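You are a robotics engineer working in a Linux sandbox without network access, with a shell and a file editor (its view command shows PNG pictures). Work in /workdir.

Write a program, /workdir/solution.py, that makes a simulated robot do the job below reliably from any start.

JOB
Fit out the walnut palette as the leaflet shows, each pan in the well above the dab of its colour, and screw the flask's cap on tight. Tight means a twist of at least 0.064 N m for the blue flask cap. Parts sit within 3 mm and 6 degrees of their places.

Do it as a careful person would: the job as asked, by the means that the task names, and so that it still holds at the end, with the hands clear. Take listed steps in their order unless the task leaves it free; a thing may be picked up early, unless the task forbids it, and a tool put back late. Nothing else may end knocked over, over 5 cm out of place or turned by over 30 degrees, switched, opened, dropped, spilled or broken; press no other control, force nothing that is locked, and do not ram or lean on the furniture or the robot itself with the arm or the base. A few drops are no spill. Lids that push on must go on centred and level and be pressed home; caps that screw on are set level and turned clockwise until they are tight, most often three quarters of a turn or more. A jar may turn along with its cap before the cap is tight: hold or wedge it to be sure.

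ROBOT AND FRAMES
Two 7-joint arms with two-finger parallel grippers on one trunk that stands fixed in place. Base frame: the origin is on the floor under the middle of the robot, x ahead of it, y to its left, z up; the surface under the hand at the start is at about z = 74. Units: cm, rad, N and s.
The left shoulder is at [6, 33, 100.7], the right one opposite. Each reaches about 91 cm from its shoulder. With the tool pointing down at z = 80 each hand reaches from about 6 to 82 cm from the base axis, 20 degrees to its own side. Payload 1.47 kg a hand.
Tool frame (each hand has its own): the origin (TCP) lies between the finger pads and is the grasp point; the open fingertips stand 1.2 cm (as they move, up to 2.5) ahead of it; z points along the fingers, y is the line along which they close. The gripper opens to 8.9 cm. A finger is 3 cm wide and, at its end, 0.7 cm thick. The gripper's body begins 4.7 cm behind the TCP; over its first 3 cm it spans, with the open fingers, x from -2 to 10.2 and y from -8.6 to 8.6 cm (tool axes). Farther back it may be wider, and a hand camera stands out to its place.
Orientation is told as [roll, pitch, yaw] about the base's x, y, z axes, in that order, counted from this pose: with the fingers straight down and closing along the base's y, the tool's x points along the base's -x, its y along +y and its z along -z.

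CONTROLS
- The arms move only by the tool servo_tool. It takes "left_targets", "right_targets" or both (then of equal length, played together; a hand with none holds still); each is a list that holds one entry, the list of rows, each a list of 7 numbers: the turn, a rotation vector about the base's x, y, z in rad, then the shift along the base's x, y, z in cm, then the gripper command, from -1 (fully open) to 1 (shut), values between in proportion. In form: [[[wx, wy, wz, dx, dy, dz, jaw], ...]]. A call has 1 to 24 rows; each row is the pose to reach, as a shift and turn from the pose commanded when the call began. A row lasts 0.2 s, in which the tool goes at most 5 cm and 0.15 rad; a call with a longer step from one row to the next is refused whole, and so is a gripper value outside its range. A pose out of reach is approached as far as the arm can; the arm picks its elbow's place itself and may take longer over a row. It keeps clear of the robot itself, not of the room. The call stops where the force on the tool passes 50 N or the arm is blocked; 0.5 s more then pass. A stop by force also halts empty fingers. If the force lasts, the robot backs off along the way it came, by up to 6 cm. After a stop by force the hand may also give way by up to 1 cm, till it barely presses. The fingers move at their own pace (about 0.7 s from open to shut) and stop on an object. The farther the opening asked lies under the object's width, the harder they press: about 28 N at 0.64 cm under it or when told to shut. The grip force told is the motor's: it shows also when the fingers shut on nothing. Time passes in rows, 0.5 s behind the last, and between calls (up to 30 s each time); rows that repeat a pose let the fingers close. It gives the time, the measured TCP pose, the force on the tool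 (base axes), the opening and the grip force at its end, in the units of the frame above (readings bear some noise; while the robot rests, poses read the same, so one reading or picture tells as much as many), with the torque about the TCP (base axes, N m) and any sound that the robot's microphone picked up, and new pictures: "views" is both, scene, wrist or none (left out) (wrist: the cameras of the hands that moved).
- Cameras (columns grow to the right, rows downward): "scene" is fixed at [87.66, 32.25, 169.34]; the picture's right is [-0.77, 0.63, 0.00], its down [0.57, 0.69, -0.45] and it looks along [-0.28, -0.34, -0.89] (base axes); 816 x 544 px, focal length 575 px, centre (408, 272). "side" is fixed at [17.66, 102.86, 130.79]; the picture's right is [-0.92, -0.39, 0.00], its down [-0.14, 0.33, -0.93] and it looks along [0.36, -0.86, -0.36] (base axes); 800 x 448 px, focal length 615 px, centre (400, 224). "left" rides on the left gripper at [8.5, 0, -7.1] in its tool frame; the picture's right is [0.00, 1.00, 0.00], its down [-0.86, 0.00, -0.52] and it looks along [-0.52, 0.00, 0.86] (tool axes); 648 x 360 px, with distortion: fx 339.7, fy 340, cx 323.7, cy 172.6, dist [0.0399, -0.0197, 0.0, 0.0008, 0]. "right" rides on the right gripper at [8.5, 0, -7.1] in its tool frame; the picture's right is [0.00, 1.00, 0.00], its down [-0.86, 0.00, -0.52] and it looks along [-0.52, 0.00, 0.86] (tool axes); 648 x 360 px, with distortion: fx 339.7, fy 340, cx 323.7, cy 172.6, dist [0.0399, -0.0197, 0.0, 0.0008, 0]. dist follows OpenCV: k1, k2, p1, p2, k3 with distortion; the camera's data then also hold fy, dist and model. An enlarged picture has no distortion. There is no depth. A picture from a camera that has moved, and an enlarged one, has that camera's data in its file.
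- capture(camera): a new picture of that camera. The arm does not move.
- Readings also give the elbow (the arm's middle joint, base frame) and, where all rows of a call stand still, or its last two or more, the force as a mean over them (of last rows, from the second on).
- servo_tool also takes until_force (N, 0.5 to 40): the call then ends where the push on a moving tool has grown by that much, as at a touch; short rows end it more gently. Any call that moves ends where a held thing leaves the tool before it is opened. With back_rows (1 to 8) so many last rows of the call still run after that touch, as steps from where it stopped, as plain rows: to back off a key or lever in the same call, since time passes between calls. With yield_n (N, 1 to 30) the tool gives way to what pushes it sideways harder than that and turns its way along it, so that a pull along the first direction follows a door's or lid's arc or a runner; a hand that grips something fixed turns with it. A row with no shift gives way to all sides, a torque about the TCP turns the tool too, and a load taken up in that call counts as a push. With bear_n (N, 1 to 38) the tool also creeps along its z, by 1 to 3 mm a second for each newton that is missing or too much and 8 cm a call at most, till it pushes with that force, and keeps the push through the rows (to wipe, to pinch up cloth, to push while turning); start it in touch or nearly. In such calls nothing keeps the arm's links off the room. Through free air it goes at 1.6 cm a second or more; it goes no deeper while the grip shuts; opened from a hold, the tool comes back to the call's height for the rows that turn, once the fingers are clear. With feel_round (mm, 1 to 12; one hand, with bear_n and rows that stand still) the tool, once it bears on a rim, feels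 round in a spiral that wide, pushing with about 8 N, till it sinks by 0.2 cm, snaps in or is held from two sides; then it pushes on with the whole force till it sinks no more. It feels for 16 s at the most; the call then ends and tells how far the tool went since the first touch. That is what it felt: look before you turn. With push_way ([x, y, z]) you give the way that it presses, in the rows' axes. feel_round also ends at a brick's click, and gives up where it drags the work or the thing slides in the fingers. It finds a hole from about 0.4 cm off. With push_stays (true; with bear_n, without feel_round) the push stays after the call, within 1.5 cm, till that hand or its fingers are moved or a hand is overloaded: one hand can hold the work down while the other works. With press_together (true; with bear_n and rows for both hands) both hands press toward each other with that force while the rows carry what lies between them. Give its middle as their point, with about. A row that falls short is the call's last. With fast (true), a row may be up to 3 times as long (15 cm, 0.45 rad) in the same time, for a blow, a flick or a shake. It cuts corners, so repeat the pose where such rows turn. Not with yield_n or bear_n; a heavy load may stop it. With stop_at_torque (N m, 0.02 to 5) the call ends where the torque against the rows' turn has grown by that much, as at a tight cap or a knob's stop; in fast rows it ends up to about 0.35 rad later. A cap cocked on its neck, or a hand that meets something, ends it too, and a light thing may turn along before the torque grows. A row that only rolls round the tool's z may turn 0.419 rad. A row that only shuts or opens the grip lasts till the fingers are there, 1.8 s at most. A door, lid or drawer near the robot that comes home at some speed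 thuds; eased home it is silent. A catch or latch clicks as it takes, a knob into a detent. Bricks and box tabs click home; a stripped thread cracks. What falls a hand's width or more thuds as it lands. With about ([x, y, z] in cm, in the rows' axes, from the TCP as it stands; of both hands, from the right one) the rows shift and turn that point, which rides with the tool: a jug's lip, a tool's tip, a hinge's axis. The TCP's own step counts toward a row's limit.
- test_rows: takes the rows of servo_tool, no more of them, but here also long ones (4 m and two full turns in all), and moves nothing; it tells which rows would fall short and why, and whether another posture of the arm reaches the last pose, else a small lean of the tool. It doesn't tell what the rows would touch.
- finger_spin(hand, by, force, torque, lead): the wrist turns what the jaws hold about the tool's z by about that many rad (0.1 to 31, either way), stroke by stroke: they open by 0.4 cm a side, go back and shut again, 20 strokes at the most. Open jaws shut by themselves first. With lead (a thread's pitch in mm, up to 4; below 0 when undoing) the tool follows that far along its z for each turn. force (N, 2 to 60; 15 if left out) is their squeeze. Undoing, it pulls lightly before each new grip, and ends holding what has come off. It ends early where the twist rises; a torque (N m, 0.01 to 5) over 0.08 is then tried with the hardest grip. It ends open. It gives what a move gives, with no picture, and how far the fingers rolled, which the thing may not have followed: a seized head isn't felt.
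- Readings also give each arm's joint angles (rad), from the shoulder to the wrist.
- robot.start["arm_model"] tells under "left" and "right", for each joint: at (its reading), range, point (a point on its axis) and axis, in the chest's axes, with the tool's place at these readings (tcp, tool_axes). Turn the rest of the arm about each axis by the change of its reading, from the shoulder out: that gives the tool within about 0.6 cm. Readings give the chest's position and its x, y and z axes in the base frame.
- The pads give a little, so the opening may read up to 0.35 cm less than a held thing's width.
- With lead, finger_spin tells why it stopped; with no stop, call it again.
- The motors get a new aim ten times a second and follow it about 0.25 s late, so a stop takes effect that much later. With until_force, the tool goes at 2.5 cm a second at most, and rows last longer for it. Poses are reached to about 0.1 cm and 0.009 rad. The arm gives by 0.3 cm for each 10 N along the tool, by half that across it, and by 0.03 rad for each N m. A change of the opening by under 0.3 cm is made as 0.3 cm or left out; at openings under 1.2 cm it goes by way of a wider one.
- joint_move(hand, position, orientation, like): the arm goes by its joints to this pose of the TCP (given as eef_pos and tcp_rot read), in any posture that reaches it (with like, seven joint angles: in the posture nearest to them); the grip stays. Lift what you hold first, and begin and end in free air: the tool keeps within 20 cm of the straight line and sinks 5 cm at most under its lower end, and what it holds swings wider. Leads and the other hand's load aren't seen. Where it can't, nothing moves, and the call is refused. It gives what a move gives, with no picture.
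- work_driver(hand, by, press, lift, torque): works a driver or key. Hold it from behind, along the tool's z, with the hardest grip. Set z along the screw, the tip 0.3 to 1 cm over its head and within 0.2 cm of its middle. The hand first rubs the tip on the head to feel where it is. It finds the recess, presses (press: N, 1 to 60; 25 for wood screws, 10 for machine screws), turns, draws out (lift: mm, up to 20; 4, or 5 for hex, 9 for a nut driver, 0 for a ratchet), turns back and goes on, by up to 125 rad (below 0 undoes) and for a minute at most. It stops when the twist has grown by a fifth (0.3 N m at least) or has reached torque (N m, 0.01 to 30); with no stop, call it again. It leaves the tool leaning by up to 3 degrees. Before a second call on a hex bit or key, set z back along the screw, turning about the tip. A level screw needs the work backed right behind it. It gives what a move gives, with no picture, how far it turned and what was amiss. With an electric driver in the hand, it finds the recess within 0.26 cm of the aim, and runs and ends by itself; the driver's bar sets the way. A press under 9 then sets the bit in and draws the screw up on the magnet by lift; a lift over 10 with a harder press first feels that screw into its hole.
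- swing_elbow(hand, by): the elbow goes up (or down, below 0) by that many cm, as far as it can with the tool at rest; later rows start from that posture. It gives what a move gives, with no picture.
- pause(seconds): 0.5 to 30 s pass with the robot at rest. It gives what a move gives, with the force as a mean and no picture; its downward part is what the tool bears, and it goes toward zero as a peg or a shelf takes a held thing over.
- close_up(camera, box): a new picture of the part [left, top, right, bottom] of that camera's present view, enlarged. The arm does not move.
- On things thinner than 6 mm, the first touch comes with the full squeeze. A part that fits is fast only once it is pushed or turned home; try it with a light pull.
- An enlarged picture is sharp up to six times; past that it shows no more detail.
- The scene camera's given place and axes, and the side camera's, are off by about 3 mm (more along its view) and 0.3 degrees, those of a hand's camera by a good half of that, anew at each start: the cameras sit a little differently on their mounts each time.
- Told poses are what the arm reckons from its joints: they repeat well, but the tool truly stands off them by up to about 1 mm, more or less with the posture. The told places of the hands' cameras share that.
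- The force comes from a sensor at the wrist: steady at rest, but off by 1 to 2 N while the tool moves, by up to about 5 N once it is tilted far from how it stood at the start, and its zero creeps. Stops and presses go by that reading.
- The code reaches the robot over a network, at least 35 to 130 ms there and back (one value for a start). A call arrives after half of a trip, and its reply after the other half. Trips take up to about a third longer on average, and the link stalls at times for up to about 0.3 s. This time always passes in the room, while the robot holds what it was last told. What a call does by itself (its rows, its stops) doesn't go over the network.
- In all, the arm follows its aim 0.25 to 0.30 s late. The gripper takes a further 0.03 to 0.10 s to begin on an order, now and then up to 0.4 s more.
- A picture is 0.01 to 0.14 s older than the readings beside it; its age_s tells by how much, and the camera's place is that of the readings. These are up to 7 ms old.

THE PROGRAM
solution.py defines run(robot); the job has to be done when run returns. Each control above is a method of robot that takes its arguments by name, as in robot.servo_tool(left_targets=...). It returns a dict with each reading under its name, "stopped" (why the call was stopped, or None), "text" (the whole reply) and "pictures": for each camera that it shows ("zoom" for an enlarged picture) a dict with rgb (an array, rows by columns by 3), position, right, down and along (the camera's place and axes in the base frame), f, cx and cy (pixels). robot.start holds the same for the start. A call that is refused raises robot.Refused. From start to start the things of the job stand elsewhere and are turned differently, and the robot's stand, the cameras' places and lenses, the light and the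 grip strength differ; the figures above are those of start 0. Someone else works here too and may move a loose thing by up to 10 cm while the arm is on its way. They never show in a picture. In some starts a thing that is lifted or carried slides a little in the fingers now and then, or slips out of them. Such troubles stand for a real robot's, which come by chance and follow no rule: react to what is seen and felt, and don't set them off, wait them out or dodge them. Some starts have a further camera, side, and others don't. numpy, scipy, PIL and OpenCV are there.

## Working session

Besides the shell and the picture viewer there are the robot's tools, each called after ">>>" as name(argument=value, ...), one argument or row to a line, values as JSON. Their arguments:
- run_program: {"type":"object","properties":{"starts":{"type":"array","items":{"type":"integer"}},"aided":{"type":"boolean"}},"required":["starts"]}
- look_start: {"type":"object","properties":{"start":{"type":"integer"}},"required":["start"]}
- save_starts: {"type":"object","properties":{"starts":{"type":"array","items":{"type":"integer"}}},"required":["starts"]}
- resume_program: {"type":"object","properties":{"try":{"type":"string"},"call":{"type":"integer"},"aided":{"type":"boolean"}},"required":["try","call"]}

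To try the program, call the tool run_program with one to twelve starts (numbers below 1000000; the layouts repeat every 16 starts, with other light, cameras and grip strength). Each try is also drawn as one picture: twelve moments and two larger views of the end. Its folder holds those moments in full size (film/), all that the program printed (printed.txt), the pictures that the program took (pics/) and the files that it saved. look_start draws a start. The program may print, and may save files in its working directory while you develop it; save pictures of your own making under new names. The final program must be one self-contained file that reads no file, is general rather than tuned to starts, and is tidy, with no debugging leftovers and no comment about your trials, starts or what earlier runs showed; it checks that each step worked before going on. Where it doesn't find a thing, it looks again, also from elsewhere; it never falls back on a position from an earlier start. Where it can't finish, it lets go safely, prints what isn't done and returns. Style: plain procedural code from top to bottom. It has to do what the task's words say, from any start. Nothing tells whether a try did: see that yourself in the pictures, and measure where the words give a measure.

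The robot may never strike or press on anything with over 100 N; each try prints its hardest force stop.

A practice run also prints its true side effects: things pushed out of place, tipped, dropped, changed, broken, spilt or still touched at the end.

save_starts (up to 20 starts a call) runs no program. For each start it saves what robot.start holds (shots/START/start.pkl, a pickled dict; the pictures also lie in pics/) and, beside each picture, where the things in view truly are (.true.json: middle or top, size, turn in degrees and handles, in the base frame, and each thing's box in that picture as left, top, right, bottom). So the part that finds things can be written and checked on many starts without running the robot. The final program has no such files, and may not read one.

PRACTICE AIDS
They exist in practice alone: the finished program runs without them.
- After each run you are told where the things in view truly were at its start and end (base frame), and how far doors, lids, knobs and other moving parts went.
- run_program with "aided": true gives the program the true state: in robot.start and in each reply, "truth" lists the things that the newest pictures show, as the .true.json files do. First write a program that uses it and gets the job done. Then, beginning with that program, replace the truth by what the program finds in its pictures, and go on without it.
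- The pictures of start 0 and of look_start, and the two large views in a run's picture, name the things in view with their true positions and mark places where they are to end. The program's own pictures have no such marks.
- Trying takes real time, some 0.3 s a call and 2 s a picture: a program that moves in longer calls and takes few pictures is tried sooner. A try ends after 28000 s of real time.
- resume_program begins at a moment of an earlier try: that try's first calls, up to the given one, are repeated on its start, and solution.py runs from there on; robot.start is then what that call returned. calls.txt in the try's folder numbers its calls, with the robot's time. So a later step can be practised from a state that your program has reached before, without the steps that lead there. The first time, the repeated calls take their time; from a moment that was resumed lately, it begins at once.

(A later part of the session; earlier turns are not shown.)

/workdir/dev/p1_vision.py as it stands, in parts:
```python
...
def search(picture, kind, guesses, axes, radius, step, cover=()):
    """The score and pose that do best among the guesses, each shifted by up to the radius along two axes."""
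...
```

```bash
cd /workdir && cat dev/p5_job.py dev/dbg.py dev/exp2.py
```

```text
# ---------------------------------------------------------------- looking round

# Where the left hand looks from (x, y, heading); the right hand takes the mirrored poses.
SURVEY = ((50, 42, np.pi), (64, 42, np.pi / 2), (56, 22, np.pi / 2), (33, 13, 0), (55, 4, 0), (56, 8, -np.pi / 2), (56, 42, -np.pi / 2))
SECOND_SURVEY = ((45, 15, np.pi), (64, 15, np.pi), (64, 42, np.pi), (42, 35, np.pi / 2), (42, 0, np.pi / 2), (42, 25, -np.pi / 2),
                 (64, 25, -np.pi / 2), (50, 42, -0.6))


def survey(job, stations):
    """Pictures of the whole table from both hands. The open fingers in them tell how each camera really sits."""
    pictures = []
    for hand, side in HANDS.items():
        arm, own = job['arms'][hand], []
        park(job, 'left' if hand == 'right' else 'right')
        set_opening(job, hand, OPEN)
        for x, y, heading in stations:
            if swing(job, hand, level(x, y * side, TABLE_Z + 32, heading * side) @ DOWN):
                own.append(look(job, hand))
        fingers = [fit([(picture, [])], 'fingers', picture['tool'], (0.3, 0.3, 0.3, 0.003, 0.003, 0.003), reach=0.3) for picture in own]
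        if own:
            offset = np.median([(np.linalg.inv(picture['tool']) @ where)[:3, 3] for picture, where in zip(own, fingers)], axis=0)
            arm['offset'] = arm['offset'] + offset
            for picture in own:
                picture['eye'] -= picture['tool'][:3, :3] @ offset
        pictures += own
    absorb(job, pictures)
    return pictures


def views_of(job, place, height, count):
    """Pictures of a place from up to this many sides, each with the hand that gets there more easily."""
    points = obstacles(job)
    for heading in np.array([0, 4, 2, 6, 1, 5, 3, 7]) * np.pi / 4:
        tool = level(*place[:2], TABLE_Z + height, heading) @ pose((8.5 - 0.45 * (height + 7), 0, 0)) @ DOWN
        cost, hand = min((strain(arm, shifted(tool, (0, 0, -3)), points, OPEN, OPEN) + 0.01 * abs(tool[1, 3] - arm['points'][0, 1]), hand)
                         for hand, arm in job['arms'].items())
        if count and cost < np.inf and travel(job, hand, tool):
            count -= 1
            set_opening(job, hand, OPEN)
            yield look(job, hand)


def follow_palette(job, pictures):
    """Brings the palette's pose up to date from pictures that have been absorbed."""
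    if any(track_palette(job, picture, job['palette'], picture['fingers']) for picture in pictures) or find_palette(job, pictures):
        views = [(picture, picture['fingers'] + placed_bodies(job, job['palette'])) for picture in pictures]
        job['palette'] = fit(views, 'palette', job['palette'], (1.0, 1.0, 0.1, 0.003, 0.003, 0.1))


def search_for(job, name):
    """Looks from four sides for a part that may lie anyhow, first where it last was and then round about."""
    for shift in ((0, 0, 0), (0, 18, 0), (0, -18, 0), (-16, 0, 0), (16, 0, 0)):
        place, score, where = job['last'][name][:3, 3] + shift, 0.0, None
        for _ in range(2):
            pictures = list(views_of(job, place, 18, 4))
            absorb(job, pictures)
            pictures = [picture for picture in pictures if picture['table'].any()]
            if not pictures:
                break
            follow_palette(job, pictures)
            score, where = find_fallen(job, name, pictures, place)
            say(job, 'FALLEN', name, len(pictures), 'score %.2f' % score, 'at', middle_of(KINDS[name], where), 'up', where[2, :3], 'on palette', apply(np.linalg.inv(job['palette']), middle_of(KINDS[name], where)), 'from', place)  # DBG
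            if score < 0.4 or score > 0.85 or apart(where, pose(place)) < 7:
                break
            place = middle_of(KINDS[name], where)
        if score > 0.56:
            return where
        if name in loose_parts(job) and loose_parts(job)[name]['merits'][name] > 0.7:
            break
    return None


def locate(job, name):
    """The pose of a part that is still to be placed, or None if it is nowhere to be seen."""
    if name in job['last'] and (name in job['astray'] or name not in loose_parts(job)):
        job['astray'].discard(name)
        where, thing = search_for(job, name), loose_parts(job).get(name)
        if where is not None and not (thing and apart(thing['pose'], where) < 1 and where[2, 2] > 0.99 and where[2, 3] < TABLE_Z + 0.5):
            others = [thing for other, thing in loose_parts(job).items() if other != name]
            job['things'] = [thing for thing in job['things'] if any(thing is other for other in others)
                             or apart(thing['pose'], pose(middle_of(KINDS[name], where))) > SIZES[KINDS[name]].max() / 2]
            job['bare'] += 20 * footprint(KINDS[name], where, 1.5)
            return where
    for stations in (SECOND_SURVEY, SURVEY):
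        if name not in loose_parts(job):
            survey(job, stations)
    return loose_parts(job)[name]['pose'] if name in loose_parts(job) else None


# ---------------------------------------------------------------- handling

# Where a part is aimed, try after try, as shifts along and across the tool.
AIMS = ((-0.03, 0), (-0.1, 0), (0.04, 0), (-0.03, -0.08), (-0.03, 0.08), (-0.17, 0), (0.11, 0))


def sight(job, hand, name, planned):
    """Looks at a standing part from above. Returns its exact pose, or None if it is not where it was."""
    thing = loose_parts(job)[name]
    set_opening(job, hand, OPEN)
    absorb(job, [look(job, hand)])
    say(job, 'hover', name, hand, 'merit %.2f' % thing['merits'][name], 'moved', thing['pose'][:3, 3] - planned[:3, 3], job['arms'][hand]['joints'])  # DBG
    if loose_parts(job).get(name) is not thing or apart(thing['pose'], planned) > 1:
        return None
    return level(*thing['pose'][:2, 3], TABLE_Z, yaw_of(thing['pose'] if PERIODS[thing['kind']] else planned))


def pick_up(job, name, source, move):
    """Goes down round a part, grips it and lifts it a little. Backs off if something is in the way or the width is wrong."""
    hand, kind, width, tool = move['hand'], KINDS[name], move['width'], source @ move['take']
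    arm, down = job['arms'][hand], downward(tool[:3, 1])
    set_opening(job, hand, move['opening'])
    top = -((cloud(kind, source) - apply(tool, (0, 0, fingertip(width)))) @ down).min()
    if glide(job, hand, shifted(tool, -min(top + 2.0, HOVER - 1) * down), 0.5, until_force=8.0):
        glide(job, hand, tool, 0.5, until_force=6.0)
    if arm['now'][2, 3] < tool[2, 3] + 0.25:
        reached = set_opening(job, hand, width - 0.5 if kind == 'sponge' else 0)
        say(job, 'closed %.2f %.1f' % (reached, arm['squeeze']), arm['now'][:3, 3] - tool[:3, 3])  # DBG
        if holding(arm) and (kind == 'sponge' or abs(reached - width) < 0.3):
            job['held'], job['holder'] = name, hand
            job['things'] = [thing for thing in job['things'] if apart(thing['pose'], source) > 1.7]
            job['bare'] += 20 * footprint(kind, source, 1.3)
            rise(job, hand, 1.0)
            return True
        set_opening(job, hand, max(reached + 0.7, move['opening']))
    say(job, 'no grip', arm['now'][:3, 3] - tool[:3, 3])  # DBG
    glide(job, hand, shifted(arm['now'], -HOVER * down), 2.0)
    return False


def holding(arm):
    return arm['width'] > 0.6 and arm['squeeze'] > 0.7


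def rigid_in_hand(views, kind, held):
    """The score and pose of a held part, which may have slid between the fingers and swung round the line along which they close."""
    picture, pivot = views[0][0], np.abs(held[1, :3])
    tool, middle = picture['tool'], pose(middle_of(kind, held))
    swung = [tool @ middle @ pose(vector=(0, angle, 0)) @ np.linalg.inv(middle) @ held for angle in np.arange(-6, 7) * 0.1]
    expected, slid = tool @ held, search(picture, kind, swung, tool[:3, ::2][:, :2].T, 1.2, 0.08)[1]
    # The size in the picture tells the depth of a part in the hand, unless it is seen end-on.
    depth, options = 0.002 if kind == 'brush' else 0.3, []
    for start, play, bonus in ((expected, 0.002, 0.08), (shifted(expected, slid[:3, 3] - expected[:3, 3]), 0.002, 0.02), (slid, 0.1, 0.0)):
        where = fit(views, kind, start, np.r_[0.3, 0.3, depth, 0.002 + play * pivot[:2], 0.005], reach=0.15)
        options.append((np.mean([support(view, kind, where, [])[0] for view, _ in views]) + bonus, where))
    return max(options, key=lambda option: option[0])


def sponge_in_hand(views, held, width):
    """The score and pose of the squeezed sponge. Its outline hides any tilt, so it counts only if it sits as it was gripped."""
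    squeeze = np.diag(np.r_[1 - np.abs(held[1, :3]) * (1 - width / SIZES['sponge']), 1])
    where = fit(views, 'sponge', views[0][0]['tool'] @ held @ squeeze, (0.3, 0.3, 0.002, 0.002, 0.002, 0.002), reach=0.15)
    return support(views[0][0], 'sponge', where, [])[0] - 0.12, where @ np.linalg.inv(squeeze)


def in_hand(job, hand, kind, held, closely):
    """A picture, and the held part's pose in the hand as it shows there (None if it is not to be seen there)."""
    arm, picture = job['arms'][hand], look(job, hand)
    views = [(picture, [])]
    if closely:
        views.append((look_closely(job, hand, picture, np.vstack(bodies_of(kind, picture['tool'] @ held))), []))
    score, where = sponge_in_hand(views, held, arm['width']) if kind == 'sponge' else rigid_in_hand(views, kind, held)
    job['hand'] = np.array([score]); expected = picture['tool'] @ held; job['slid'] = np.r_[(np.linalg.inv(expected) @ where)[:3, 3], turn_vector(np.linalg.inv(expected) @ where)]  # DBG
    return picture, np.linalg.inv(picture['tool']) @ where if score > 0.5 and holding(arm) else None


def carry(job, hand, name, held, goal):
    """Takes the held part over to the goal, no higher than it has to. Returns whether it got there."""
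    arm, load, points = job['arms'][hand], cloud(KINDS[name], held), obstacles(job, name)
    tool, options = goal @ np.linalg.inv(held), []
    for z in max(arm['now'][2, 3], tool[2, 3]) + np.arange(0, 12, 1.0):
        start, end = [shifted(where, (0, 0, z - where[2, 3])) for where in (arm['now'], tool)]
        gap = min(clearance(points, where, arm['width'], arm['width'], load) for where in [start] + between(arm, start, end, 1.5))
        options.append((min(gap, 1.3) - 0.01 * z, start, end))
        if gap > 1.3:
            break
    _, start, end = max(options, key=lambda option: option[0])
    say(job, 'carry z %.1f gap %.2f' % (start[2, 3], _ + 0.01 * start[2, 3]))  # DBG
    return holding(arm) and all(glide(job, hand, where, 2.5) for where in (start, end))


def let_go(job):
    """Opens the hand that holds a part, or has lost it, and takes it clear."""
    name, hand = job['held'], job['holder']
    arm = job['arms'][hand]
    job['held'], job['last'][name] = None, arm['now'] @ pose((0, 0, 2))
    set_opening(job, hand, arm['width'] + (1.2 if name == 'sponge' else 0.7))
    rise(job, hand, HOVER)


def lower_and_let_go(job):
    """Lowers a part that is still in the hand until it rests on something, and lets go."""
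    arm = job['arms'][job['holder']]
    if holding(arm):
        depth = headroom(arm['now'], arm['width'], arm['width']) + 0.1
        glide(job, job['holder'], shifted(arm['now'], (0, 0, -depth)), 0.3, until_force=3.0)
    let_go(job)


def put_down(job, hand, name, held, goal):
    """Sets the held part on the table. Returns whether it stayed in the hand until then."""
    arrived = carry(job, hand, name, held, shifted(goal, (0, 0, 1)))
    lower_and_let_go(job)
    return arrived


def put_aside(job, hand, name, held):
    """Takes a part that won't go in back to the table, to grip it anew."""
    arm, points, goal = job['arms'][hand], obstacles(job, name), None
    if holding(arm):
        spots = free_spots(KINDS[name], points, arm['now'], arm['now'])[:9:3]
        goal = best_landing(arm, landings(KINDS[name], held, arm['width']), held, arm['width'], points, spots)[1]
    if goal is None:
        lower_and_let_go(job)
    else:
        put_down(job, hand, name, held, goal)


def over_palette(job, hand, name, held, seat):
    """Carries the held part over its seat, wherever the palette now is. Returns its pose in the hand, or None."""
    kind = KINDS[name]
    above = shifted(seat, (0, 0, DEPTHS[kind] + 2.5 + 0.5 * (kind == 'cap')))
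    for _ in range(3):
        believed = job['palette']
        if not carry(job, hand, name, held, believed @ above):
            return None
        picture, held = in_hand(job, hand, kind, held, False)
        if held is None:
            return None
        found = track_palette(job, picture, believed, picture['fingers'] + bodies_of(kind, picture['tool'] @ held))
        say(job, 'over', name, found, np.array(job['quality']), job['palette'][:3, 3] - believed[:3, 3], job['hand'], 'slid', job['slid'])  # DBG
        if found and apart(job['palette'], believed) < 1.5:
            return held
        if not found:
            glide(job, hand, staging(job['arms'][hand], job['arms'][hand]['now']))
            picture = look(job, hand)
            find_table(picture)
            find_palette(job, [picture], bodies_of(kind, picture['tool'] @ held))
    return None


def line_up(job, hand, name, held, aim):
    """Steers the held part to a pose in the palette's frame, measuring both in the same pictures."""
    kind, arm = KINDS[name], job['arms'][hand]
    glide(job, hand, shifted(job['palette'] @ aim, (0, 0, 0.1)) @ np.linalg.inv(held), 0.5, until_force=6.0)
    for _ in range(6):
        picture, held = in_hand(job, hand, kind, held, True)
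        if held is None or not track_palette(job, picture, job['palette'], picture['fingers'] + bodies_of(kind, picture['tool'] @ held), 0.4):
            return None
        error = np.linalg.inv(picture['tool'] @ held) @ job['palette'] @ aim
        say(job, '  line', error[:3, 3], turn_vector(error), 'held', held[:3, 3], job['hand'], np.array(job['quality']), '%.2f' % job['palette'][2, 3])  # DBG
        close = np.abs(np.r_[error[:2, 3], 0.5 * error[2, 3], 6 * turn_vector(error)]).max() < 0.11
        share = 0.5 if close else 1.0
        glide(job, hand, picture['tool'] @ held @ pose(share * error[:3, 3], share * turn_vector(error)) @ np.linalg.inv(held))
        if close:
            break
    return held


def still_to_go(job, hand, held, seat):
    """How high the held part's foot is over its seat."""
    return (np.linalg.inv(job['palette']) @ job['arms'][hand]['now'] @ held)[2, 3] - seat[2, 3]


def wiggle(job, hand):
    """Bears down lightly while the hand goes round a small spiral and back to its middle."""
    steps = np.arange(24)
    radii = np.minimum(np.minimum(0.03 + 0.01 * steps, 0.12), 0.04 * steps[::-1])
    shifts = radii[:, None] * np.column_stack([np.cos(steps * np.pi / 3), np.sin(steps * np.pi / 3), 0 * steps])
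    send(job, hand, [shifted(job['arms'][hand]['now'], shift) for shift in shifts], bear_n=3.0, push_way=[0, 0, -1])


def insert(job, hand, name, held, seat):
    """Lowers the held part into its seat; where it catches on the rim, wiggles it in or tries again a little to one side."""
    kind, arm = KINDS[name], job['arms'][hand]
    depth = DEPTHS[kind]
    # The fingers meet the palette before the brush is right down; it drops the rest of the way into its groove.
    slack = 0.6 if kind == 'brush' else 0.11 + 0.45 * (depth - 0.4)
    for aim in AIMS:
        aside = job['palette'][:2, :2].T @ arm['now'][:2, :2] @ aim
        held = line_up(job, hand, name, held, shifted(seat, (*aside, depth + 0.2)))
        if held is None:
            return False
        glide(job, hand, shifted(arm['now'], (0, 0, -still_to_go(job, hand, held, seat) - 0.12)), 0.15, until_force=3.0)
        first = still_to_go(job, hand, held, seat)  # DBG
        if still_to_go(job, hand, held, seat) > 0.1 and kind != 'brush' and holding(arm):
            wiggle(job, hand)
        say(job, 'insert', name, aim, 'left %.2f %.2f' % (first, still_to_go(job, hand, held, seat)))  # DBG
        if still_to_go(job, hand, held, seat) < slack and holding(arm):
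            return True
        rise(job, hand, depth + 0.3 - still_to_go(job, hand, held, seat))
    return False


def cap_seat(job, hand, held, seat):
    """Where the held cap rests on the thread of the flask's neck, as the hand's camera shows the flask."""
    picture = dict(look(job, hand), relief=relief_of(job, 'flask'))
    cover = picture['fingers'] + bodies_of('cap', picture['tool'] @ held)
    flask = fit([(picture, cover)], 'flask', job['palette'] @ job['placed']['flask'], (0.1, 0.1, 0.05, 0.003, 0.003, 0.03))
    neck = apply(np.linalg.inv(job['palette']) @ flask, (0, 0, SIZES['flask'][2] - DEPTHS['cap']))
    say(job, 'neck', neck)  # DBG
    return shifted(seat, neck - seat[:3, 3])


def screw_tight(job, hand):
    """Turns the cap clockwise until it resists. One that sticks at once or never takes hold is unscrewed again."""
    arm, robot, rolled = job['arms'][hand], job['robot'], 0.0
    for _ in range(3):
        reply = note_readings(job, robot.finger_spin(hand=hand, by=16.0, force=25.0, torque=CAP_TORQUE, lead=3.0))
        rolled += reply['fingers rolled']
        say(job, 'spin', reply['text'][-150:].replace(chr(10), ' | '))  # DBG
        if reply['stopped']:
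            break
    outcome = reply['stopped'] or ''
    job['tight'] = 'torque' in outcome and rolled > 3
    if not job['tight'] and 'nothing' not in outcome:
        note_readings(job, robot.finger_spin(hand=hand, by=-min(rolled, 16.0) - 4.0, force=25.0, lead=-3.0))
    arm['jaw'] = 1.0 if holding(arm) else 1 - 2 * arm['width'] / OPEN
    return job['tight']


def sits_well(job, name, where):
    """Whether this pose of a part is that of its seat."""
    kind = KINDS[name]
    seat = max(variants(kind, job['palette'] @ seat_of(job, name)), key=lambda goal: np.sum(goal[:3, :3] * where[:3, :3]))
    angles = turn_vector(np.linalg.inv(seat) @ where) * (kind != 'brush', 1, PERIODS[kind] > 0)
    job['sit'] = np.r_[(np.linalg.inv(seat) @ pose(middle_of(kind, where)))[:3, 3] - (0, 0, SIZES[kind][2] / 2), angles]  # DBG
    return np.linalg.norm(middle_of(kind, where) - middle_of(kind, seat)) < 0.24 and np.linalg.norm(angles) < 0.08


def perches(kind, seat):
    """Poses in which a part has one side down in its pocket and the other up on the rim."""
    for way in np.array([(1, 0, 0), (-1, 0, 0), (0, 1, 0), (0, -1, 0)]):
        slope = DEPTHS[kind] / (np.abs(way) @ SIZES[kind] - 0.3)
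        yield seat @ pose(0.25 * way + (0, 0, DEPTHS[kind] / 2), slope * np.cross(way, (0, 0, 1)))


def seen_in_place(job, name, pictures):
    """Whether the pictures show a part sitting in its seat. The soft sponge may have ridden up on the rim unfelt."""
    kind, relief, seat = KINDS[name], relief_of(job, name), job['palette'] @ seat_of(job, name)
    views = [(dict(picture, relief=relief), picture['fingers']) for picture in pictures]
    fits = [(0.0, fit(views, kind, seat, (0.3, 0.3, 0.1, 0.05, 0.05, 0.1), reach=0.25))]
    if kind == 'sponge' and len(views) > 1:
        fits += [(0.04, fit(views, kind, perch, (0.3, 0.3, 0.3, 0.1, 0.1, 0.1), reach=0.25)) for perch in perches(kind, seat)]
    options = []
    for doubt, where in fits:
        edges, shares = np.array([support(picture, kind, where, cover) for picture, cover in views]).T
        options.append((edges @ shares / max(shares.sum(), 0.2) - doubt, where))
    score, where = max(options, key=lambda option: option[0])
    sits_well(job, name, where); say(job, 'SEATED', name, job['sit'][:3], job['sit'][3:], np.array([option[0] for option in options] + [shares.sum()]))  # DBG
    return score > 0.55 and sits_well(job, name, where)


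def seat_part(job, hand, name, held, seat):
    """Puts the held part into its seat and checks it there, or takes it back to the table. Returns whether it is in."""
    seen = over_palette(job, hand, name, held, seat)
    done = seen is not None and insert(job, hand, name, seen, cap_seat(job, hand, seen, seat) if name == 'cap' else seat)
    if not done or (name == 'cap' and not screw_tight(job, hand)):
        say(job, 'FAILED', name, holding(job['arms'][hand]))  # DBG
        put_aside(job, hand, name, held if seen is None else seen)
        return False
    let_go(job)
    set_opening(job, hand, OPEN)
    picture = look(job, hand)
    track_palette(job, picture, job['palette'], picture['fingers'] + bodies_of(KINDS[name], job['palette'] @ seat))
    return seen_in_place(job, name, [picture])


def fit_in(job, name):
    """Gets one part into its place, from wherever it lies or falls on the way. Returns whether that worked."""
    for _ in range(14):
        source = locate(job, name)
        if source is None:
            return False
        if sits_well(job, name, source) and (name != 'cap' or job['tight']):
            return True
        standing = name in loose_parts(job) and loose_parts(job)[name]['pose'] is source
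        usual = standing and plan(job, name, source)
        move = usual or rescue(job, name, source)
        if not move:
            return False
        say(job, 'PLAN', name, move['hand'], 'final' if move['final'] else 'relay' if usual else 'RESCUE', 'cost %.2f' % move['cost'], source[:2, 3], move['goal'][:2, 3], 'lean %.2f %.2f' % (np.arccos(-(source @ move['take'])[2, 2] * 0.9999), np.arccos(-(move['goal'] @ move['tool'])[2, 2] * 0.9999)), 'w %.1f' % move['width'])  # DBG
        hand, held, seat = move['hand'], np.linalg.inv(move['tool']), np.linalg.inv(job['palette']) @ move['goal']
        job['last'][name] = pose(middle_of(KINDS[name], source))
        if not travel(job, hand, shifted(source @ move['take'], (0, 0, HOVER))):
            continue
        source = sight(job, hand, name, source) if usual else source
        if source is None:
            continue
        if pick_up(job, name, source, move):
            if move['final'] and seat_part(job, hand, name, held, seat):
                return True
            if not move['final'] and put_down(job, hand, name, held, move['goal']) and usual:
                set_opening(job, hand, OPEN)
                absorb(job, [look(job, hand)])
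                continue
        job['astray'].add(name)
        job['unsure'] = True
    return False


def inspect(job):
    """Looks the palette over, and takes the parts that don't seem to sit in it off the list of those placed."""
    pictures = list(views_of(job, job['palette'][:3, 3], 21, 3))
    absorb(job, pictures)
    follow_palette(job, pictures)
    for name in [name for name in job['placed'] if pictures and not seen_in_place(job, name, pictures)]:
        say(job, 'REDO', name)  # DBG
        job['last'][name] = job['palette'] @ job['placed'].pop(name)
        job['astray'].add(name)


def fit_out(job):
    """Finds the kit and puts the parts in, in the leaflet's order, until all are in or one of them fails."""
    pictures = survey(job, SURVEY)
    if not find_palette(job, pictures):
        pictures = survey(job, SECOND_SURVEY)
        if not find_palette(job, pictures):
            return
    job['seats'] = dict(POCKETS, **read_dabs(job, pictures))
    job['last'] = {name: thing['pose'] for name, thing in loose_parts(job).items()}
    say(job, 'palette', job['palette'][:3, 3], np.degrees(yaw_of(job['palette'])), [job['seats'][n] for n in WARM + COOL] == WELLS, [arm['offset'] for arm in job['arms'].values()])  # DBG
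    say(job, {n: (round(t['merits'][n], 2), t['pose'][:2, 3].round(1).tolist()) for n, t in loose_parts(job).items()})  # DBG
    for step, name in enumerate(ORDER):
        job['unsure'] = name in ('sponge', 'cap')
        if not fit_in(job, name):
            return
        job['placed'][name] = seat_of(job, name)
        if job['unsure']:
            inspect(job)
        for earlier in [earlier for earlier in ORDER[:step + 1] if earlier not in job['placed']]:
            if not fit_in(job, earlier):
                return
            job['placed'][earlier] = seat_of(job, earlier)


def run(robot):
    robot = Log(robot)  # DBG
    job = {'robot': robot, 'arms': {hand: arm_of(robot.start, hand) for hand in HANDS}, 'things': [], 'placed': {}, 'last': {},
           'astray': set(), 'held': None, 'tight': False, 'seen': np.zeros(CELLS.shape[:2], int), 'bare': np.zeros(CELLS.shape[:2], int)}
    note_readings(job, robot.start)
    for hand, arm in job['arms'].items():
        arm.update(jaw=-1.0, offset=np.zeros(3), mount=np.linalg.inv(arm['now']) @ camera_pose(robot.start['pictures'][hand]))
    try:
        fit_out(job)
    except robot.Refused as error:
        print('The robot refused a call:', error)
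        if job['held']:
            lower_and_let_go(job)
    except Exception:  # DBG
        import traceback; say(job, traceback.format_exc())  # DBG
    for hand in HANDS:
        park(job, hand)
    missing = [name for name in ORDER if name not in job['placed']]
    print('Not done: ' + ', '.join(missing) if missing else 'All parts are in and the cap is tight.')
    robot.save()  # DBG
    print(' ' * 2500)  # DBG
import pickle, time
np.set_printoptions(precision=3, suppress=True, linewidth=250)
class Log:
    def __init__(s,robot):
        s.r=robot; s.start=robot.start; s.Refused=robot.Refused; s.log=[('start',{},s.strip(robot.start))]
    def strip(s,r):
        o={k:v for k,v in r.items() if k!='pictures'}
        o['pictures']={c:{a:b for a,b in p.items() if a!='rgb'} for c,p in (r.get('pictures') or {}).items()}
        return o
    def __getattr__(s,n):
        f=getattr(s.r,n)
        def g(**k):
            r=f(**k); s.log.append((n,k,s.strip(r)))
            if len(s.log)%40==0: s.save()
            return r
        return g
    def save(s): pickle.dump(s.log,open('log.pkl','wb'))
def say(job,*a): print('[%d %.0f]'%(len(getattr(job.get('robot'),'log',[]))-1,job.get('t',0)),*a,flush=True)
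_carry = carry
def carry(job, hand, name, held, goal):
    if 'todo' not in job:
        job['rng'] = rng = np.random.default_rng(int(abs(job['robot'].start['left_eef_pos'][0] * 1000)))
        job['todo'] = {rng.choice(WARM + COOL), rng.choice(['dish', 'sponge']), rng.choice(['brush', 'cup']), 'flask', 'cap'}
    if name not in job['todo']:
        return _carry(job, hand, name, held, goal)
    job['todo'].discard(name)
    arm, share = job['arms'][hand], job['rng'].uniform(0.1, 1)
    path = between(arm, arm['now'], goal @ np.linalg.inv(held), 1.0)
    load, points = cloud(KINDS[name], held), obstacles(job, name)
    tool, options = goal @ np.linalg.inv(held), []
    for z in max(arm['now'][2, 3], tool[2, 3]) + np.arange(0, 12, 1.0):
        start, end = [shifted(where, (0, 0, z - where[2, 3])) for where in (arm['now'], tool)]
        gap = min(clearance(points, where, arm['width'], arm['width'], load) for where in [start] + between(arm, start, end, 1.5))
        options.append((min(gap, 1.3) - 0.01 * z, start, end))
        if gap > 1.3:
            break
    _, start, end = max(options, key=lambda option: option[0])
    glide(job, hand, start, 2.5)
    path = between(arm, arm['now'], end, 2.5)
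    path = path[:max(1, int(share * len(path)) + 1)][:22]
    rows = [[*turn_vector(where[:3, :3] @ arm['now'][:3, :3].T), *(where[:3, 3] - arm['now'][:3, 3]), arm['jaw'] if i < len(path) - 2 else 1 - 2 * (arm['width'] + 1.5) / OPEN] for i, where in enumerate(path)]
    note_readings(job, job['robot'].servo_tool(**{hand + '_targets': [np.array(rows).tolist()]}))
    set_opening(job, hand, arm['width'] + 0.5)
    say(job, 'DROP', name, arm['now'][:3, 3])
    return False
```

```bash
cd /workdir && cat dev/off.py tmp/d1.py tmp/d2.py tmp/summ.py tmp/show.py; ls runs
```

```text
import sys,glob,json,pickle,time,os
sys.path.insert(0,'/workdir')
from mont import mont
for f in sorted(glob.glob('/workdir/dev/p[0-9]_*.py')): exec(compile(open(f).read(),f,'exec'))
np.set_printoptions(precision=3,suppress=True,linewidth=200)
def shot(f):
    c=json.load(open(f.replace('.png','.json'))); c['rgb']=cv2.imread(f)[:,:,::-1].copy(); return c
def tool_of(c):
    r,d,a=[np.array(c[k]) for k in('right','down','along')]; s=0.5172; k=np.sqrt(1-s*s)
    T=np.eye(4); T[:3,0]=-k*d-s*a; T[:3,1]=r; T[:3,2]=-s*d+k*a; T[:3,3]=np.array(c['position'])-T[:3,:3]@[8.5,0,-7.1]; return T
def pic(f,w=8.9):
    c=shot(f); p=prepare(c,tool_of(c),w); p['name']=f; p['tool']=tool_of(c); return p
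def kindof(n): return 'pan' if 'pan' in n else n.split()[-1]
def truths(run):
    L=pickle.load(open(run+'/log.pkl','rb')); T={}
    for e in L:
        for t in e[2].get('truth') or []:
            n=t['name'].split()[0] if 'pan' in t['name'] else t['name'].split()[-1]
            if n not in T and kindof(t['name']) in SHAPES: T[n]=(kindof(t['name']),level(*t['centre'][:2],t['foot_top_z'][0],np.radians(t['yaw'])))
    return T
def draw(p,items,s=1,cover=(),crop=None,sp=0.1):
    im=cv2.resize(p['rgb'],None,fx=s,fy=s,interpolation=cv2.INTER_CUBIC).clip(0,255).astype(np.uint8)[:,:,::-1].copy()
    for k,W in items:
        P,_=outline(p,k,W,sp); P=P[in_sight(p,P,cover)]
        for u,v in (project(p,P)+.5)*s-.5: im[int(round(v)),int(round(u))]=(0,255,0)
    if crop is not None:
        u,v=((project(p,crop[0][None])[0])*s).astype(int); a,b=crop[1:]
        im=cv2.copyMakeBorder(im,b,b,a,a,cv2.BORDER_CONSTANT)[max(v,0):max(v,0)+2*b,max(u,0):max(u,0)+2*a]
    return im
def grid(ims,cols,out,s=1):
    h=max(i.shape[0] for i in ims); w=max(i.shape[1] for i in ims); rows=-(-len(ims)//cols); G=np.zeros((rows*h,cols*w,3),np.uint8)
    for n,i in enumerate(ims): G[n//cols*h:n//cols*h+i.shape[0],n%cols*w:n%cols*w+i.shape[1]]=i
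    cv2.imwrite(out,cv2.resize(G,None,fx=s,fy=s,interpolation=cv2.INTER_AREA))
exec(open('/workdir/dev/dbg.py').read())
def callpics(run):
    L=pickle.load(open(run+'/log.pkl','rb'))
    fs=sorted([f for f in glob.glob(run+'/pics/*.png') if not os.path.basename(f).startswith('000')],key=lambda f:int(os.path.basename(f).split('_')[0]))
    idx=[i for i,e in enumerate(L) if i and e[2]['pictures']]
    return L,dict(zip(idx[::-1],fs[::-1]))
import re
class Run:
    def __init__(s,name):
        s.dir='/workdir/runs/'+name; s.L,s.P=callpics(s.dir); s.txt=open(s.dir+'/printed.txt').read().splitlines()
        l=[l for l in s.txt if '] palette [' in l][0]
        m=re.search(r'palette \[(.*?)\] (\S+)',l); s.pal=level(*[float(v) for v in m[1].split()][:2],74,np.radians(float(m[2])))
        s.offs=dict(zip(HANDS,[np.array(eval(g)) for g in re.findall(r'array\((\[.*?\])\)',l)]))
        st=s.L[0][2]; j={'arms':{h:{} for h in HANDS}}; note_readings(j,st)
        s.mount={h:np.linalg.inv(j['arms'][h]['now'])@camera_pose(st['pictures'][h]) for h in HANDS}
    def pic(s,i):
        h=s.L[i][1]['camera']; c=shot(s.P[i]); c.update(list(s.L[i][2]['pictures'].values())[0])
        w=[e[2][h+'_width'] for e in s.L[:i] if h+'_width' in e[2]][-1]
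        T=camera_pose(c)@np.linalg.inv(s.mount[h]); p=prepare(c,T,w); p['eye']-=T[:3,:3]@s.offs[h]; return p
    def job(s,placed=()):
        job={'placed':{},'palette':s.pal,'seats':dict(POCKETS,**dict(zip(WARM+COOL,WELLS))),'things':[],'held':None,'last':{},'astray':set(),'seen':np.zeros(CELLS.shape[:2],int),'bare':np.zeros(CELLS.shape[:2],int)}
        st=s.L[0][2]; job['arms']={h:arm_of(st,h) for h in HANDS}; note_readings(job,st)
        for n in placed: job['placed'][n]=seat_of(job,n)
        return job
    def inspections(s):
        d={}
        for l in s.txt:
            m=re.match(r'\[(\d+) \d+\] SEATED (\w+)',l)
            if m: d.setdefault(int(m[1]),[]).append(m[2])
        for i,names in d.items():
            if len(names)>1: yield sorted(k for k in s.P if k<=i)[-3:],names
exec(open('/workdir/dev/off.py').read())
def edge_equations(picture, cover, kind, where, reach):
    scale = pixels_per_cm(picture, where)
    points, ways = outline(picture, kind, where, max(3 / scale, SIZES[kind].max() / 150))
    seen = in_sight(picture, points, cover)
    if seen.sum() < 8:
        return np.zeros((6, 6)), np.zeros(6)
    points, normals = points[seen], normals_at(picture, points[seen], ways[seen])
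    pixels, window = project(picture, points), max(1.0, reach * scale)
    offsets, trust = edge_offsets(picture, pixels, normals, window)
    motions = [np.tile(axis, (len(points), 1)) for axis in where[:3, :3].T]
    motions += [np.cross(axis, points - where[:3, 3]) for axis in where[:3, :3].T]
    slopes = np.column_stack([((project(picture, points + 1e-4 * motion) - pixels) * normals).sum(axis=1) * 1e4 for motion in motions])
    weights = 0.3 * trust / (1 + (offsets / (0.7 * window)) ** 2) ** 2
    return slopes.T @ (slopes * weights[:, None]), slopes.T @ (offsets * weights)
def adjoint(G):
    R=G[:3,:3]; return np.block([[R,np.cross(G[:3,3],R.T).T],[np.zeros((3,3)),R]])
def remount(p,ch):
    M=p['camera']@ch@np.linalg.inv(p['camera']); p['eye']=apply(M,p['eye']); p['matrix']=p['matrix']@M[:3,:3].T
def raw(R,i):
    o=R.offs; R.offs={h:np.zeros(3) for h in HANDS}; p=R.pic(i); R.offs=o
    p['hand']=R.L[i][1]['camera']; p['camera']=p['tool']@R.mount[p['hand']]; return p
MOUNT=(0.2,0.2,0.3,0.004,0.004,0.004)
def calibrate(pal,pictures,placed=[],fz=0.1,verbose=False):
    matrix,vector=np.diag(1/np.square(np.r_[MOUNT,MOUNT,ON_TABLE])),np.zeros(18); n=[0,0]
    for p in pictures:
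        s=6*list(HANDS).index(p['hand'])
        for kind,expected,cover,noise in (('fingers',p['tool'],[],(0.03,0.03,fz,0.004,0.004,0.004)),('palette',pal,p['fingers']+placed,(0.05,0.05,0.05,0.001,0.001,0.001))):
            if support(p,kind,expected,cover)[1]<0.15: continue
            st=search_level(p,kind,expected,(0,),0.6,0.12,cover)[1] if kind=='palette' else expected
            where=fit([(p,cover)],kind,st,(0.4,0.4,0.4,0.005,0.005,0.005),reach=0.3)
            e,sh=support(p,kind,where,cover)
            away=np.linalg.inv(expected)@where; r=np.r_[away[:3,3],turn_vector(away)]
            if verbose: print('   ',p['hand'],kind,'%.2f %.2f'%(e,sh),r)
            if e<0.5: continue
            n[s//6]+=kind=='palette'
            H,g=edge_equations(p,cover,kind,where,0.04)
            J=np.zeros((6,18)); J[:,s:s+6]=-adjoint(np.linalg.inv(expected)@p['camera']); J[:,12:]=np.eye(6)*(kind=='palette')
            D=J.T@np.linalg.inv(np.eye(6)+H*np.square(noise))
            matrix+=D@H@J; vector+=D@(g+H@r)
    u=np.linalg.solve(matrix,vector); return u,n,np.sqrt(np.diag(np.linalg.inv(matrix)))
if __name__=='__main__' and 'go' in sys.argv:
  for r in sys.argv[2:]:
    R=Run(r); pics=[raw(R,i) for i in sorted(R.P) if i<=32 and R.L[i][0]=='capture']
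    u,n,sd=calibrate(R.pal,pics); f=np.r_[1,1,1,1e3,1e3,1e3]
    print(r,n,(u[:6]*f).round(2),(u[6:12]*f).round(2),(u[12:]*f).round(2)); print('      sd',(sd[:6]*f).round(2),(sd[6:12]*f).round(2))
    for calls,names in list(R.inspections())[:2]:
        ps=[raw(R,i) for i in calls]; job=R.job(names); [find_table(p) for p in ps]; follow_palette(job,ps); pal=level(*job['palette'][:2,3],74,yaw_of(job['palette']))
        v,n,sd=calibrate(pal,ps,placed_bodies(job,pal)); print('   insp',n,(v[:6]*f).round(2),(v[6:12]*f).round(2),(v[12:]*f).round(2))
exec(open('/workdir/tmp/d1.py').read())
def register(job,p):
    cover=p['fingers']+placed_bodies(job,job['palette'])
    where=fit([(p,cover)],'palette',job['palette'],(0.15,0.15,0.15,0.003,0.003,0.003),reach=0.3)
    M=job['palette']@np.linalg.inv(where); p['eye']=apply(M,p['eye']); p['matrix']=p['matrix']@M[:3,:3].T
def say(*a): pass
for r in sys.argv[1:]:
    R=Run(r); pics=[raw(R,i) for i in sorted(R.P) if i<=32 and R.L[i][0]=='capture']
    u,n,sd=calibrate(R.pal,pics)
    for calls,names in list(R.inspections())[-2:]:
        if 'sponge' not in names: continue
        tr=[t for t in R.L[calls[-1]][2]['truth'] if 'sponge' in t['name']]
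        print(r,calls,tr and (tr[0]['centre'],tr[0].get('tilt')))
        for mode in 'ABC':
            ps=[R.pic(i) if mode=='A' else raw(R,i) for i in calls]; job=R.job(names); [find_table(p) for p in ps]
            if mode!='A':
                for p in ps: s=6*list(HANDS).index(p['hand']); remount(p,pose(u[s:s+3],u[s+3:s+6]))
            follow_palette(job,ps)
            if mode=='C': [register(job,p) for p in ps]
            sc={}; er={}; extra=''
            for name in names:
                kind,relief,seat=KINDS[name],relief_of(job,name),job['palette']@seat_of(job,name)
                views=[(dict(p,relief=relief),p['fingers']) for p in ps]
                def ev(st,sp):
                    w=fit(views,kind,st,sp,reach=0.25); e,sh=np.array([support(p,kind,w,c) for p,c in views]).T; return e@sh/max(sh.sum(),0.2),w
                s,w=ev(seat,(0.3,0.3,0.1,0.05,0.05,0.1)); sits_well(job,name,w); sc[name]=s; er[name]=job['sit']
                if name=='sponge': extra='perch %.2f'%(max(ev(q,(0.3,0.3,0.3,0.1,0.1,0.1))[0] for q in perches(kind,seat))-s)
            print('  ',mode,'z %.2f pans min %.2f mean %.2f'%(job['palette'][2,3],min(sc[n] for n in WARM+COOL),np.mean([sc[n] for n in WARM+COOL])),' '.join('%s %.2f'%(n[:3],sc[n]) for n in ORDER[10:] if n in sc),'| max shift %.2f ang %.3f'%(max(np.linalg.norm(e[:3]) for e in er.values()),max(np.linalg.norm(e[3:]) for e in er.values())),extra)
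import sys,glob,re,collections
W=int(sys.argv[2]) if len(sys.argv)>2 else 150
for d in sorted(glob.glob('/workdir/runs/%s_start*'%sys.argv[1]),key=lambda d:int(d.split('start')[1])):
    if len(sys.argv)>3 and d.split('start')[1] not in sys.argv[3:]: continue
    T=open(d+'/printed.txt').read().splitlines(); print('==',d.split('/')[-1])
    n=collections.Counter(l.split()[3] for l in T if '] insert' in l); print('  tries',' '.join('%s%d'%(k[:3],v) for k,v in n.items() if v>1), 'relays',sum(' relay ' in l for l in T))
    for l in T:
        s=re.sub(r'(\.\d\d)\d',r'\1',re.sub(' +',' ',l)).replace('the commanded pose is now the measured one','').replace('stopped in ','')
        if re.search('stop |FAILED|no grip|Not done|All parts|refused|Trace|Error|RESCUE|FALLEN|REDO|DROP|File ',l) and 'spin' not in l: print('  ',s[:W])
        elif 'hover' in l:
            m=re.search(r'merit (\S+) moved \[(.*?)\]',l); v=[float(x) for x in m[2].split()]
            if max(map(abs,v))>0.8 or float(m[1])<0.6: print('  ',s[:70])
        elif 'SEATED' in l:
            v=[[float(x) for x in g.split()] for g in re.findall(r'\[(.*?)\]',l)[1:]]
            if sum(x*x for x in v[0])>0.17**2 or sum(x*x for x in v[1])>0.055**2 or v[2][0]<0.62: print('  ',s[:100])
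        elif 'spin' in l: print('  ',l.split(']')[0],l[l.index('fingers rolled'):][:80])
import sys
exec(open('/workdir/dev/off.py').read())
L,P=callpics('runs/'+sys.argv[1]); 
ims=[cv2.imread(P[int(i)]) for i in sys.argv[3:]]
ims=[cv2.resize(i,(648,360),interpolation=cv2.INTER_AREA) for i in ims]
for im,i in zip(ims,sys.argv[3:]): cv2.putText(im,i,(5,20),0,0.7,(0,255,0),2)
grid(ims,int(sys.argv[2]),'tmp/o.png')
002_start6
003_start0
004_start0
005_start0
006_start0
007_start0
009_start17
009_start18
009_start19
009_start20
009_start21
009_start23
009_start26
009_start27
009_start28
009_start29
009_start30
009_start31
010_start1
010_start4
011_start1
012_start0
012_start10
012_start11
012_start2
012_start3
012_start5
012_start6
012_start7
012_start8
012_start9
013_start12
013_start13
013_start14
013_start15
013_start17
013_start19
014_start1
014_start13
014_start4
014_start7
015_start0
015_start11
015_start15
015_start2
015_start3
015_start5
```

```bash
cd /workdir && cat > tmp/e1.py <<'E'
import glob,re
for d in sorted(glob.glob('runs/01[0-5]_start*'))+sorted(glob.glob('runs/009_start*')):
    for l in open(d+'/printed.txt'):
        m=re.search(r'\] over (\w+).*\[(.*?)\] slid \[(.*?)\]',l)
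        if m:
            v=[float(x) for x in m[3].split()]
            if max(map(abs,v[3:]))>0.03 or max(map(abs,v[:3]))>0.25: print(d[5:],l.split(']')[0],m[1],m[2],[round(x,2) for x in v])
E
python3 tmp/e1.py; cat tmp/b2.py tmp/drops.py tmp/b5.py
```

```text
013_start17 [197 285 yellow 0.696 0.859 0.836 [-0.29, -0.0, -0.05, 0.0, 0.0, 0.0]
013_start19 [164 286 pink 0.818 0.877 0.855 [0.34, 0.02, -0.1, -0.0, 0.0, 0.0]
013_start19 [202 327 red 0.936 0.891 0.882 [0.26, 0.01, -0.11, 0.0, 0.0, -0.0]
013_start19 [239 383 orange 0.733 0.937 0.92  [0.29, 0.01, -0.09, -0.0, 0.0, 0.0]
013_start19 [292 454 yellow 1.005 0.945 0.926 [-0.27, -0.02, -0.16, -0.0, -0.0, -0.0]
014_start1 [203 386 orange 0.795 0.735 0.699 [0.41, 0.04, 0.23, 0.0, 0.0, 0.0]
014_start1 [229 422 yellow 0.834 0.861 0.797 [-0.26, -0.01, -0.15, 0.0, 0.0, 0.0]
014_start1 [484 809 cap 0.794 0.767 0.748 [0.0, 0.33, -0.17, -0.0, -0.0, -0.0]
014_start7 [300 481 sponge 0.718 0.613 0.787 [0.74, 0.01, -0.56, -0.0, -0.37, 0.0]
014_start7 [382 647 sponge 0.711 0.69  0.74  [-0.72, 0.02, -0.7, -0.0, 0.28, -0.0]
015_start2 [748 1262 cap 0.845 [0.0, -0.27, 0.13, 0.6, -0.0, 0.0]
015_start3 [206 352 yellow 0.923 [0.04, -0.01, -0.29, 0.0, 0.0, 0.0]
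015_start3 [381 589 green 0.946 [-0.02, 0.0, -0.31, 0.0, -0.0, 0.0]
exec(open('/workdir/tmp/drops.py').read())
cv2.setNumThreads(1)
starts=[int(a) for a in sys.argv[1].split(',')]; only=sys.argv[2].split(',') if len(sys.argv)>2 else None
try: GOOD=pickle.load(open('/workdir/tmp/good.pkl','rb'))
except: GOOD={}
def mkjob(s,n,d,prev):
    loose={k:v for k,v in d['loose'].items()}
    job={'palette':d['palette'],'placed':dict(d['placed']),'seats':d['seats'],'held':None}
    for m,e in enumerate(prev):
        if (s,m) in GOOD: loose[e['name']]=GOOD[s,m]
    job['things']=[{'kind':KINDS[k],'pose':v,'merits':{k:0.9},'weight':100} for k,v in loose.items() if k!=d['name']]
    return job
if 'b2' in sys.argv[0]:
  for s,n,d,load,tr,prev in drops(starts):
    name=d['name']; kind=KINDS[name]
    if only and kind not in only and '%d'%n not in only: continue
    ps=load(); job=mkjob(s,n,d,prev); t0=time.process_time()
    if not ps: continue
    for p in ps: find_table(p)
    for p in ps: track_palette(job,p,job['palette'],p['fingers'])
    c,W=find_fallen(job,name,ps,d['at']); t=tr.get(name)
    def desc(c,W): return '%.2f/%d/%s'%(c,np.degrees(np.arccos(np.clip(W[2,2],-1,1))),'%.1f'%np.linalg.norm(middle_of(kind,W)-t['centre']) if t else '-')
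    print(s,n,name,len(ps),'%.0fs'%(time.process_time()-t0),t and t['tilt'],'->',W is not None and desc(c,W),'|',' '.join([desc(c,V) for i,c,V in job['all'] if face_up(kind,V)[0][2]!=face_up(kind,W)[0][2] or apart(V,W)>3][:2]+['far']+[desc(c,V)+str(apply(np.linalg.inv(job['palette']),middle_of(kind,V)).round(1)) for i,c,V in job['all'] if np.linalg.norm(middle_of(kind,V)-middle_of(kind,W))>2][:1]),flush=True)
    pickle.dump((c,W,job['all']),open('/workdir/tmp/f_%d_%d.pkl'%(s,n),'wb'))
    if W is not None:
        if np.linalg.norm(middle_of(kind,W)-t['centre'])<0.7 if t else c>0.7: GOOD[s,n]=W
        cv2.imwrite('/workdir/tmp/f_%d_%d.png'%(s,n),np.hstack([draw(p,[(kind,W)],1.5,p['fingers'],crop=(middle_of(kind,W),85,70),sp=0.2) for p in (ps*4)[:4]]))
exec(open('/workdir/dev/off.py').read())
def drops(starts=(12,13,14,15,17,19)):
    for s in starts:
        run='/workdir/runs/013_start%d'%s
        L,P=callpics(run); D=pickle.load(open(run+'/drops.pkl','rb'))
        for n,d in enumerate(D):
            def load(d=d,L=L,P=P):
                pics=[]; 
                for i in range(*d['calls']):
                    if L[i][0]=='capture':
                        h=L[i][1]['camera']; c=shot(P[i]); c.update(L[i][2]['pictures'][h]); a=d['arms'][h]
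                        T=camera_pose(c)@np.linalg.inv(a['mount']); p=prepare(c,T,8.88); p['eye']-=T[:3,:3]@a['offset']; pics.append(p)
                return pics
            tr={}
            for i in range(*d['calls']):
                for t in L[i][2].get('truth') or []: tr[t['name'].split()[0] if 'pan' in t['name'] else t['name'].split()[-1]]=t
            yield s,n,d,load,tr,D[:n]
if __name__=='__main__' and 'list' in sys.argv:
    for s,n,d,load,tr,prev in drops():
        t=tr.get(d['name'])
        print(s,n,d['name'],d['at'].round(1), t and (np.round(apply(np.linalg.inv(d['palette']),t['centre']),1), t.get('tilt'),t['foot_top_z'],'off %.1f'%np.linalg.norm(d['at'][:2]-t['centre'][:2])))
    print(t, tr.keys())
exec(open('/workdir/tmp/b2.py').read())
for s,n,d,load,tr,prev in drops(starts):
    name=d['name']; kind=KINDS[name]
    if only and kind not in only and '%d'%n not in only: continue
    if not os.path.exists('/workdir/tmp/f_%d_%d.pkl'%(s,n)): continue
    c,W,_=pickle.load(open('/workdir/tmp/f_%d_%d.pkl'%(s,n),'rb'))
    if kind=='sponge' and W[2,2]<0: W=turned(kind,W,np.pi*W[:3,0])
    job=mkjob(s,n,d,prev); job['arms']=d['arms']; job['seen']=np.ones(CELLS.shape[:2],int); job['bare']=(CELLS[...,0]<84).astype(int)
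    out=[]; t0=time.process_time()
    for k in range(3):
        m=rescue(job,name,W)
        if not m: out.append('NONE'); break
        T=W@m['take']; G=m['goal']@m['take']
        out.append('%s w%.1f o%.1f c%.1f lean %.2f->%.2f tilt %d->%d fall %.1f'%(m['hand'][0],m['width'],m['opening']-m['width'],m['cost'],np.arcsin(T[2,0]),np.arcsin(G[2,0]),np.degrees(np.arccos(np.clip(W[2,2],-1,1))),np.degrees(np.arccos(min(1,m['goal'][2,2]))),np.vstack(bodies_of(kind,m['goal']))[:,2].min()-74))
        W=flattened(kind,m['goal']); W=shifted(W,(0,0,74-np.vstack(bodies_of(kind,W))[:,2].min()))
        if W[2,2]>0.9 or kind=='sponge' and W[2,2]<-0.9: break
    print(s,n,name,'%.0fs'%(time.process_time()-t0),' | '.join(out),flush=True)
```

```bash
cd /workdir && for d in runs/01[0245]_start* runs/009_start*; do echo "${d#runs/} $(grep -h -E 'insert cap|neck' $d/printed.txt | sed -E 's/^\[[0-9 ]+\] //; s/insert cap //; s/ +/ /g' | tr '\n' ';')"; done; python3 - <<'E'
import glob,re,collections
c=collections.defaultdict(collections.Counter)
for d in glob.glob('/workdir/runs/01[245]_start*'):
    last={}
    for l in open(d+'/printed.txt'):
        m=re.search(r'insert (\w+) (\(.*?\)) left (\S+) (\S+)',l)
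        if m:
            k='pan' if m[1] not in('dish','sponge','brush','cup','flask','cap') else m[1]
            c[k][(m[2],'direct' if float(m[3])<0.11 else 'wiggle' if float(m[4])<0.11 else 'no')]+=1
for k,v in c.items(): print(k,dict(v))
E
```

```text
010_start1 
010_start4 neck [9.789 3.696 7.023];
012_start0 neck [9.807 3.712 7.019];
012_start10 
012_start11 neck [9.806 3.688 7.02 ];
012_start2 neck [9.827 3.726 7.02 ];
012_start3 neck [9.771 3.708 7.018];
012_start5 neck [9.733 3.674 6.997];
012_start6 neck [9.779 3.748 7.013];
012_start7 neck [9.761 3.765 7.015];
012_start8 neck [9.822 3.687 7.024];
012_start9 neck [9.804 3.733 7.017];
014_start1 neck [9.822 3.716 6.446];(-0.03, 0) left -0.07 -0.07;
014_start13 neck [9.796 3.692 6.453];(-0.03, 0) left -0.10 -0.10;
014_start4 neck [9.796 3.705 6.47 ];(-0.03, 0) left 0.47 0.46;(-0.1, 0) left -0.12 -0.12;
014_start7 neck [9.796 3.693 6.471];(-0.03, 0) left -0.05 -0.05;
015_start0 neck [9.8 3.704 6.473];(-0.03, 0) left -0.10 -0.10;
015_start11 neck [9.78 3.673 6.442];(-0.03, 0) left -0.07 -0.07;
015_start15 
015_start2 neck [9.784 3.705 6.469];(-0.03, 0) left 0.46 0.47;(-0.1, 0) left -0.07 -0.07;neck [9.895 3.738 6.446];(-0.03, 0) left 0.72 0.61;(-0.1, 0) left 0.46 0.44;(0.04, 0) left 0.51 0.47;(-0.03, -0.08) left -0.07 -0.07;
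015_start3 neck [9.728 3.691 6.468];(-0.03, 0) left 0.41 0.41;(-0.1, 0) left 0.41 0.40;(0.04, 0) left 0.37 0.36;(-0.03, -0.08) left 0.40 0.39;(-0.03, 0.08) left -0.13 -0.13;
015_start5 
009_start17 
009_start18 
009_start19 
009_start20 
009_start21 
009_start23 
009_start26 
009_start27 
009_start28 
009_start29 
009_start30 
009_start31 
pan {('(-0.03, 0)', 'wiggle'): 35, ('(-0.03, 0)', 'direct'): 62, ('(-0.03, 0)', 'no'): 2, ('(-0.1, 0)', 'no'): 2, ('(0.04, 0)', 'no'): 1, ('(-0.03, -0.08)', 'no'): 1, ('(-0.03, 0.08)', 'no'): 1, ('(-0.17, 0)', 'no'): 1, ('(0.11, 0)', 'no'): 1, ('(0.04, 0)', 'wiggle'): 1}
dish {('(-0.03, 0)', 'wiggle'): 3, ('(-0.03, 0)', 'direct'): 6}
sponge {('(-0.03, 0)', 'direct'): 9, ('(-0.03, 0)', 'wiggle'): 4, ('(-0.03, 0)', 'no'): 1}
brush {('(-0.03, 0)', 'no'): 9}
cup {('(-0.03, 0)', 'wiggle'): 2, ('(-0.03, 0)', 'direct'): 7}
flask {('(-0.03, 0)', 'direct'): 3, ('(-0.03, 0)', 'no'): 1, ('(-0.1, 0)', 'wiggle'): 1, ('(-0.03, 0)', 'wiggle'): 5}
cap {('(-0.03, 0)', 'direct'): 5, ('(-0.03, 0)', 'no'): 4, ('(-0.1, 0)', 'direct'): 2, ('(-0.1, 0)', 'no'): 2, ('(0.04, 0)', 'no'): 2, ('(-0.03, -0.08)', 'direct'): 1, ('(-0.03, -0.08)', 'no'): 1, ('(-0.03, 0.08)', 'direct'): 1}
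```

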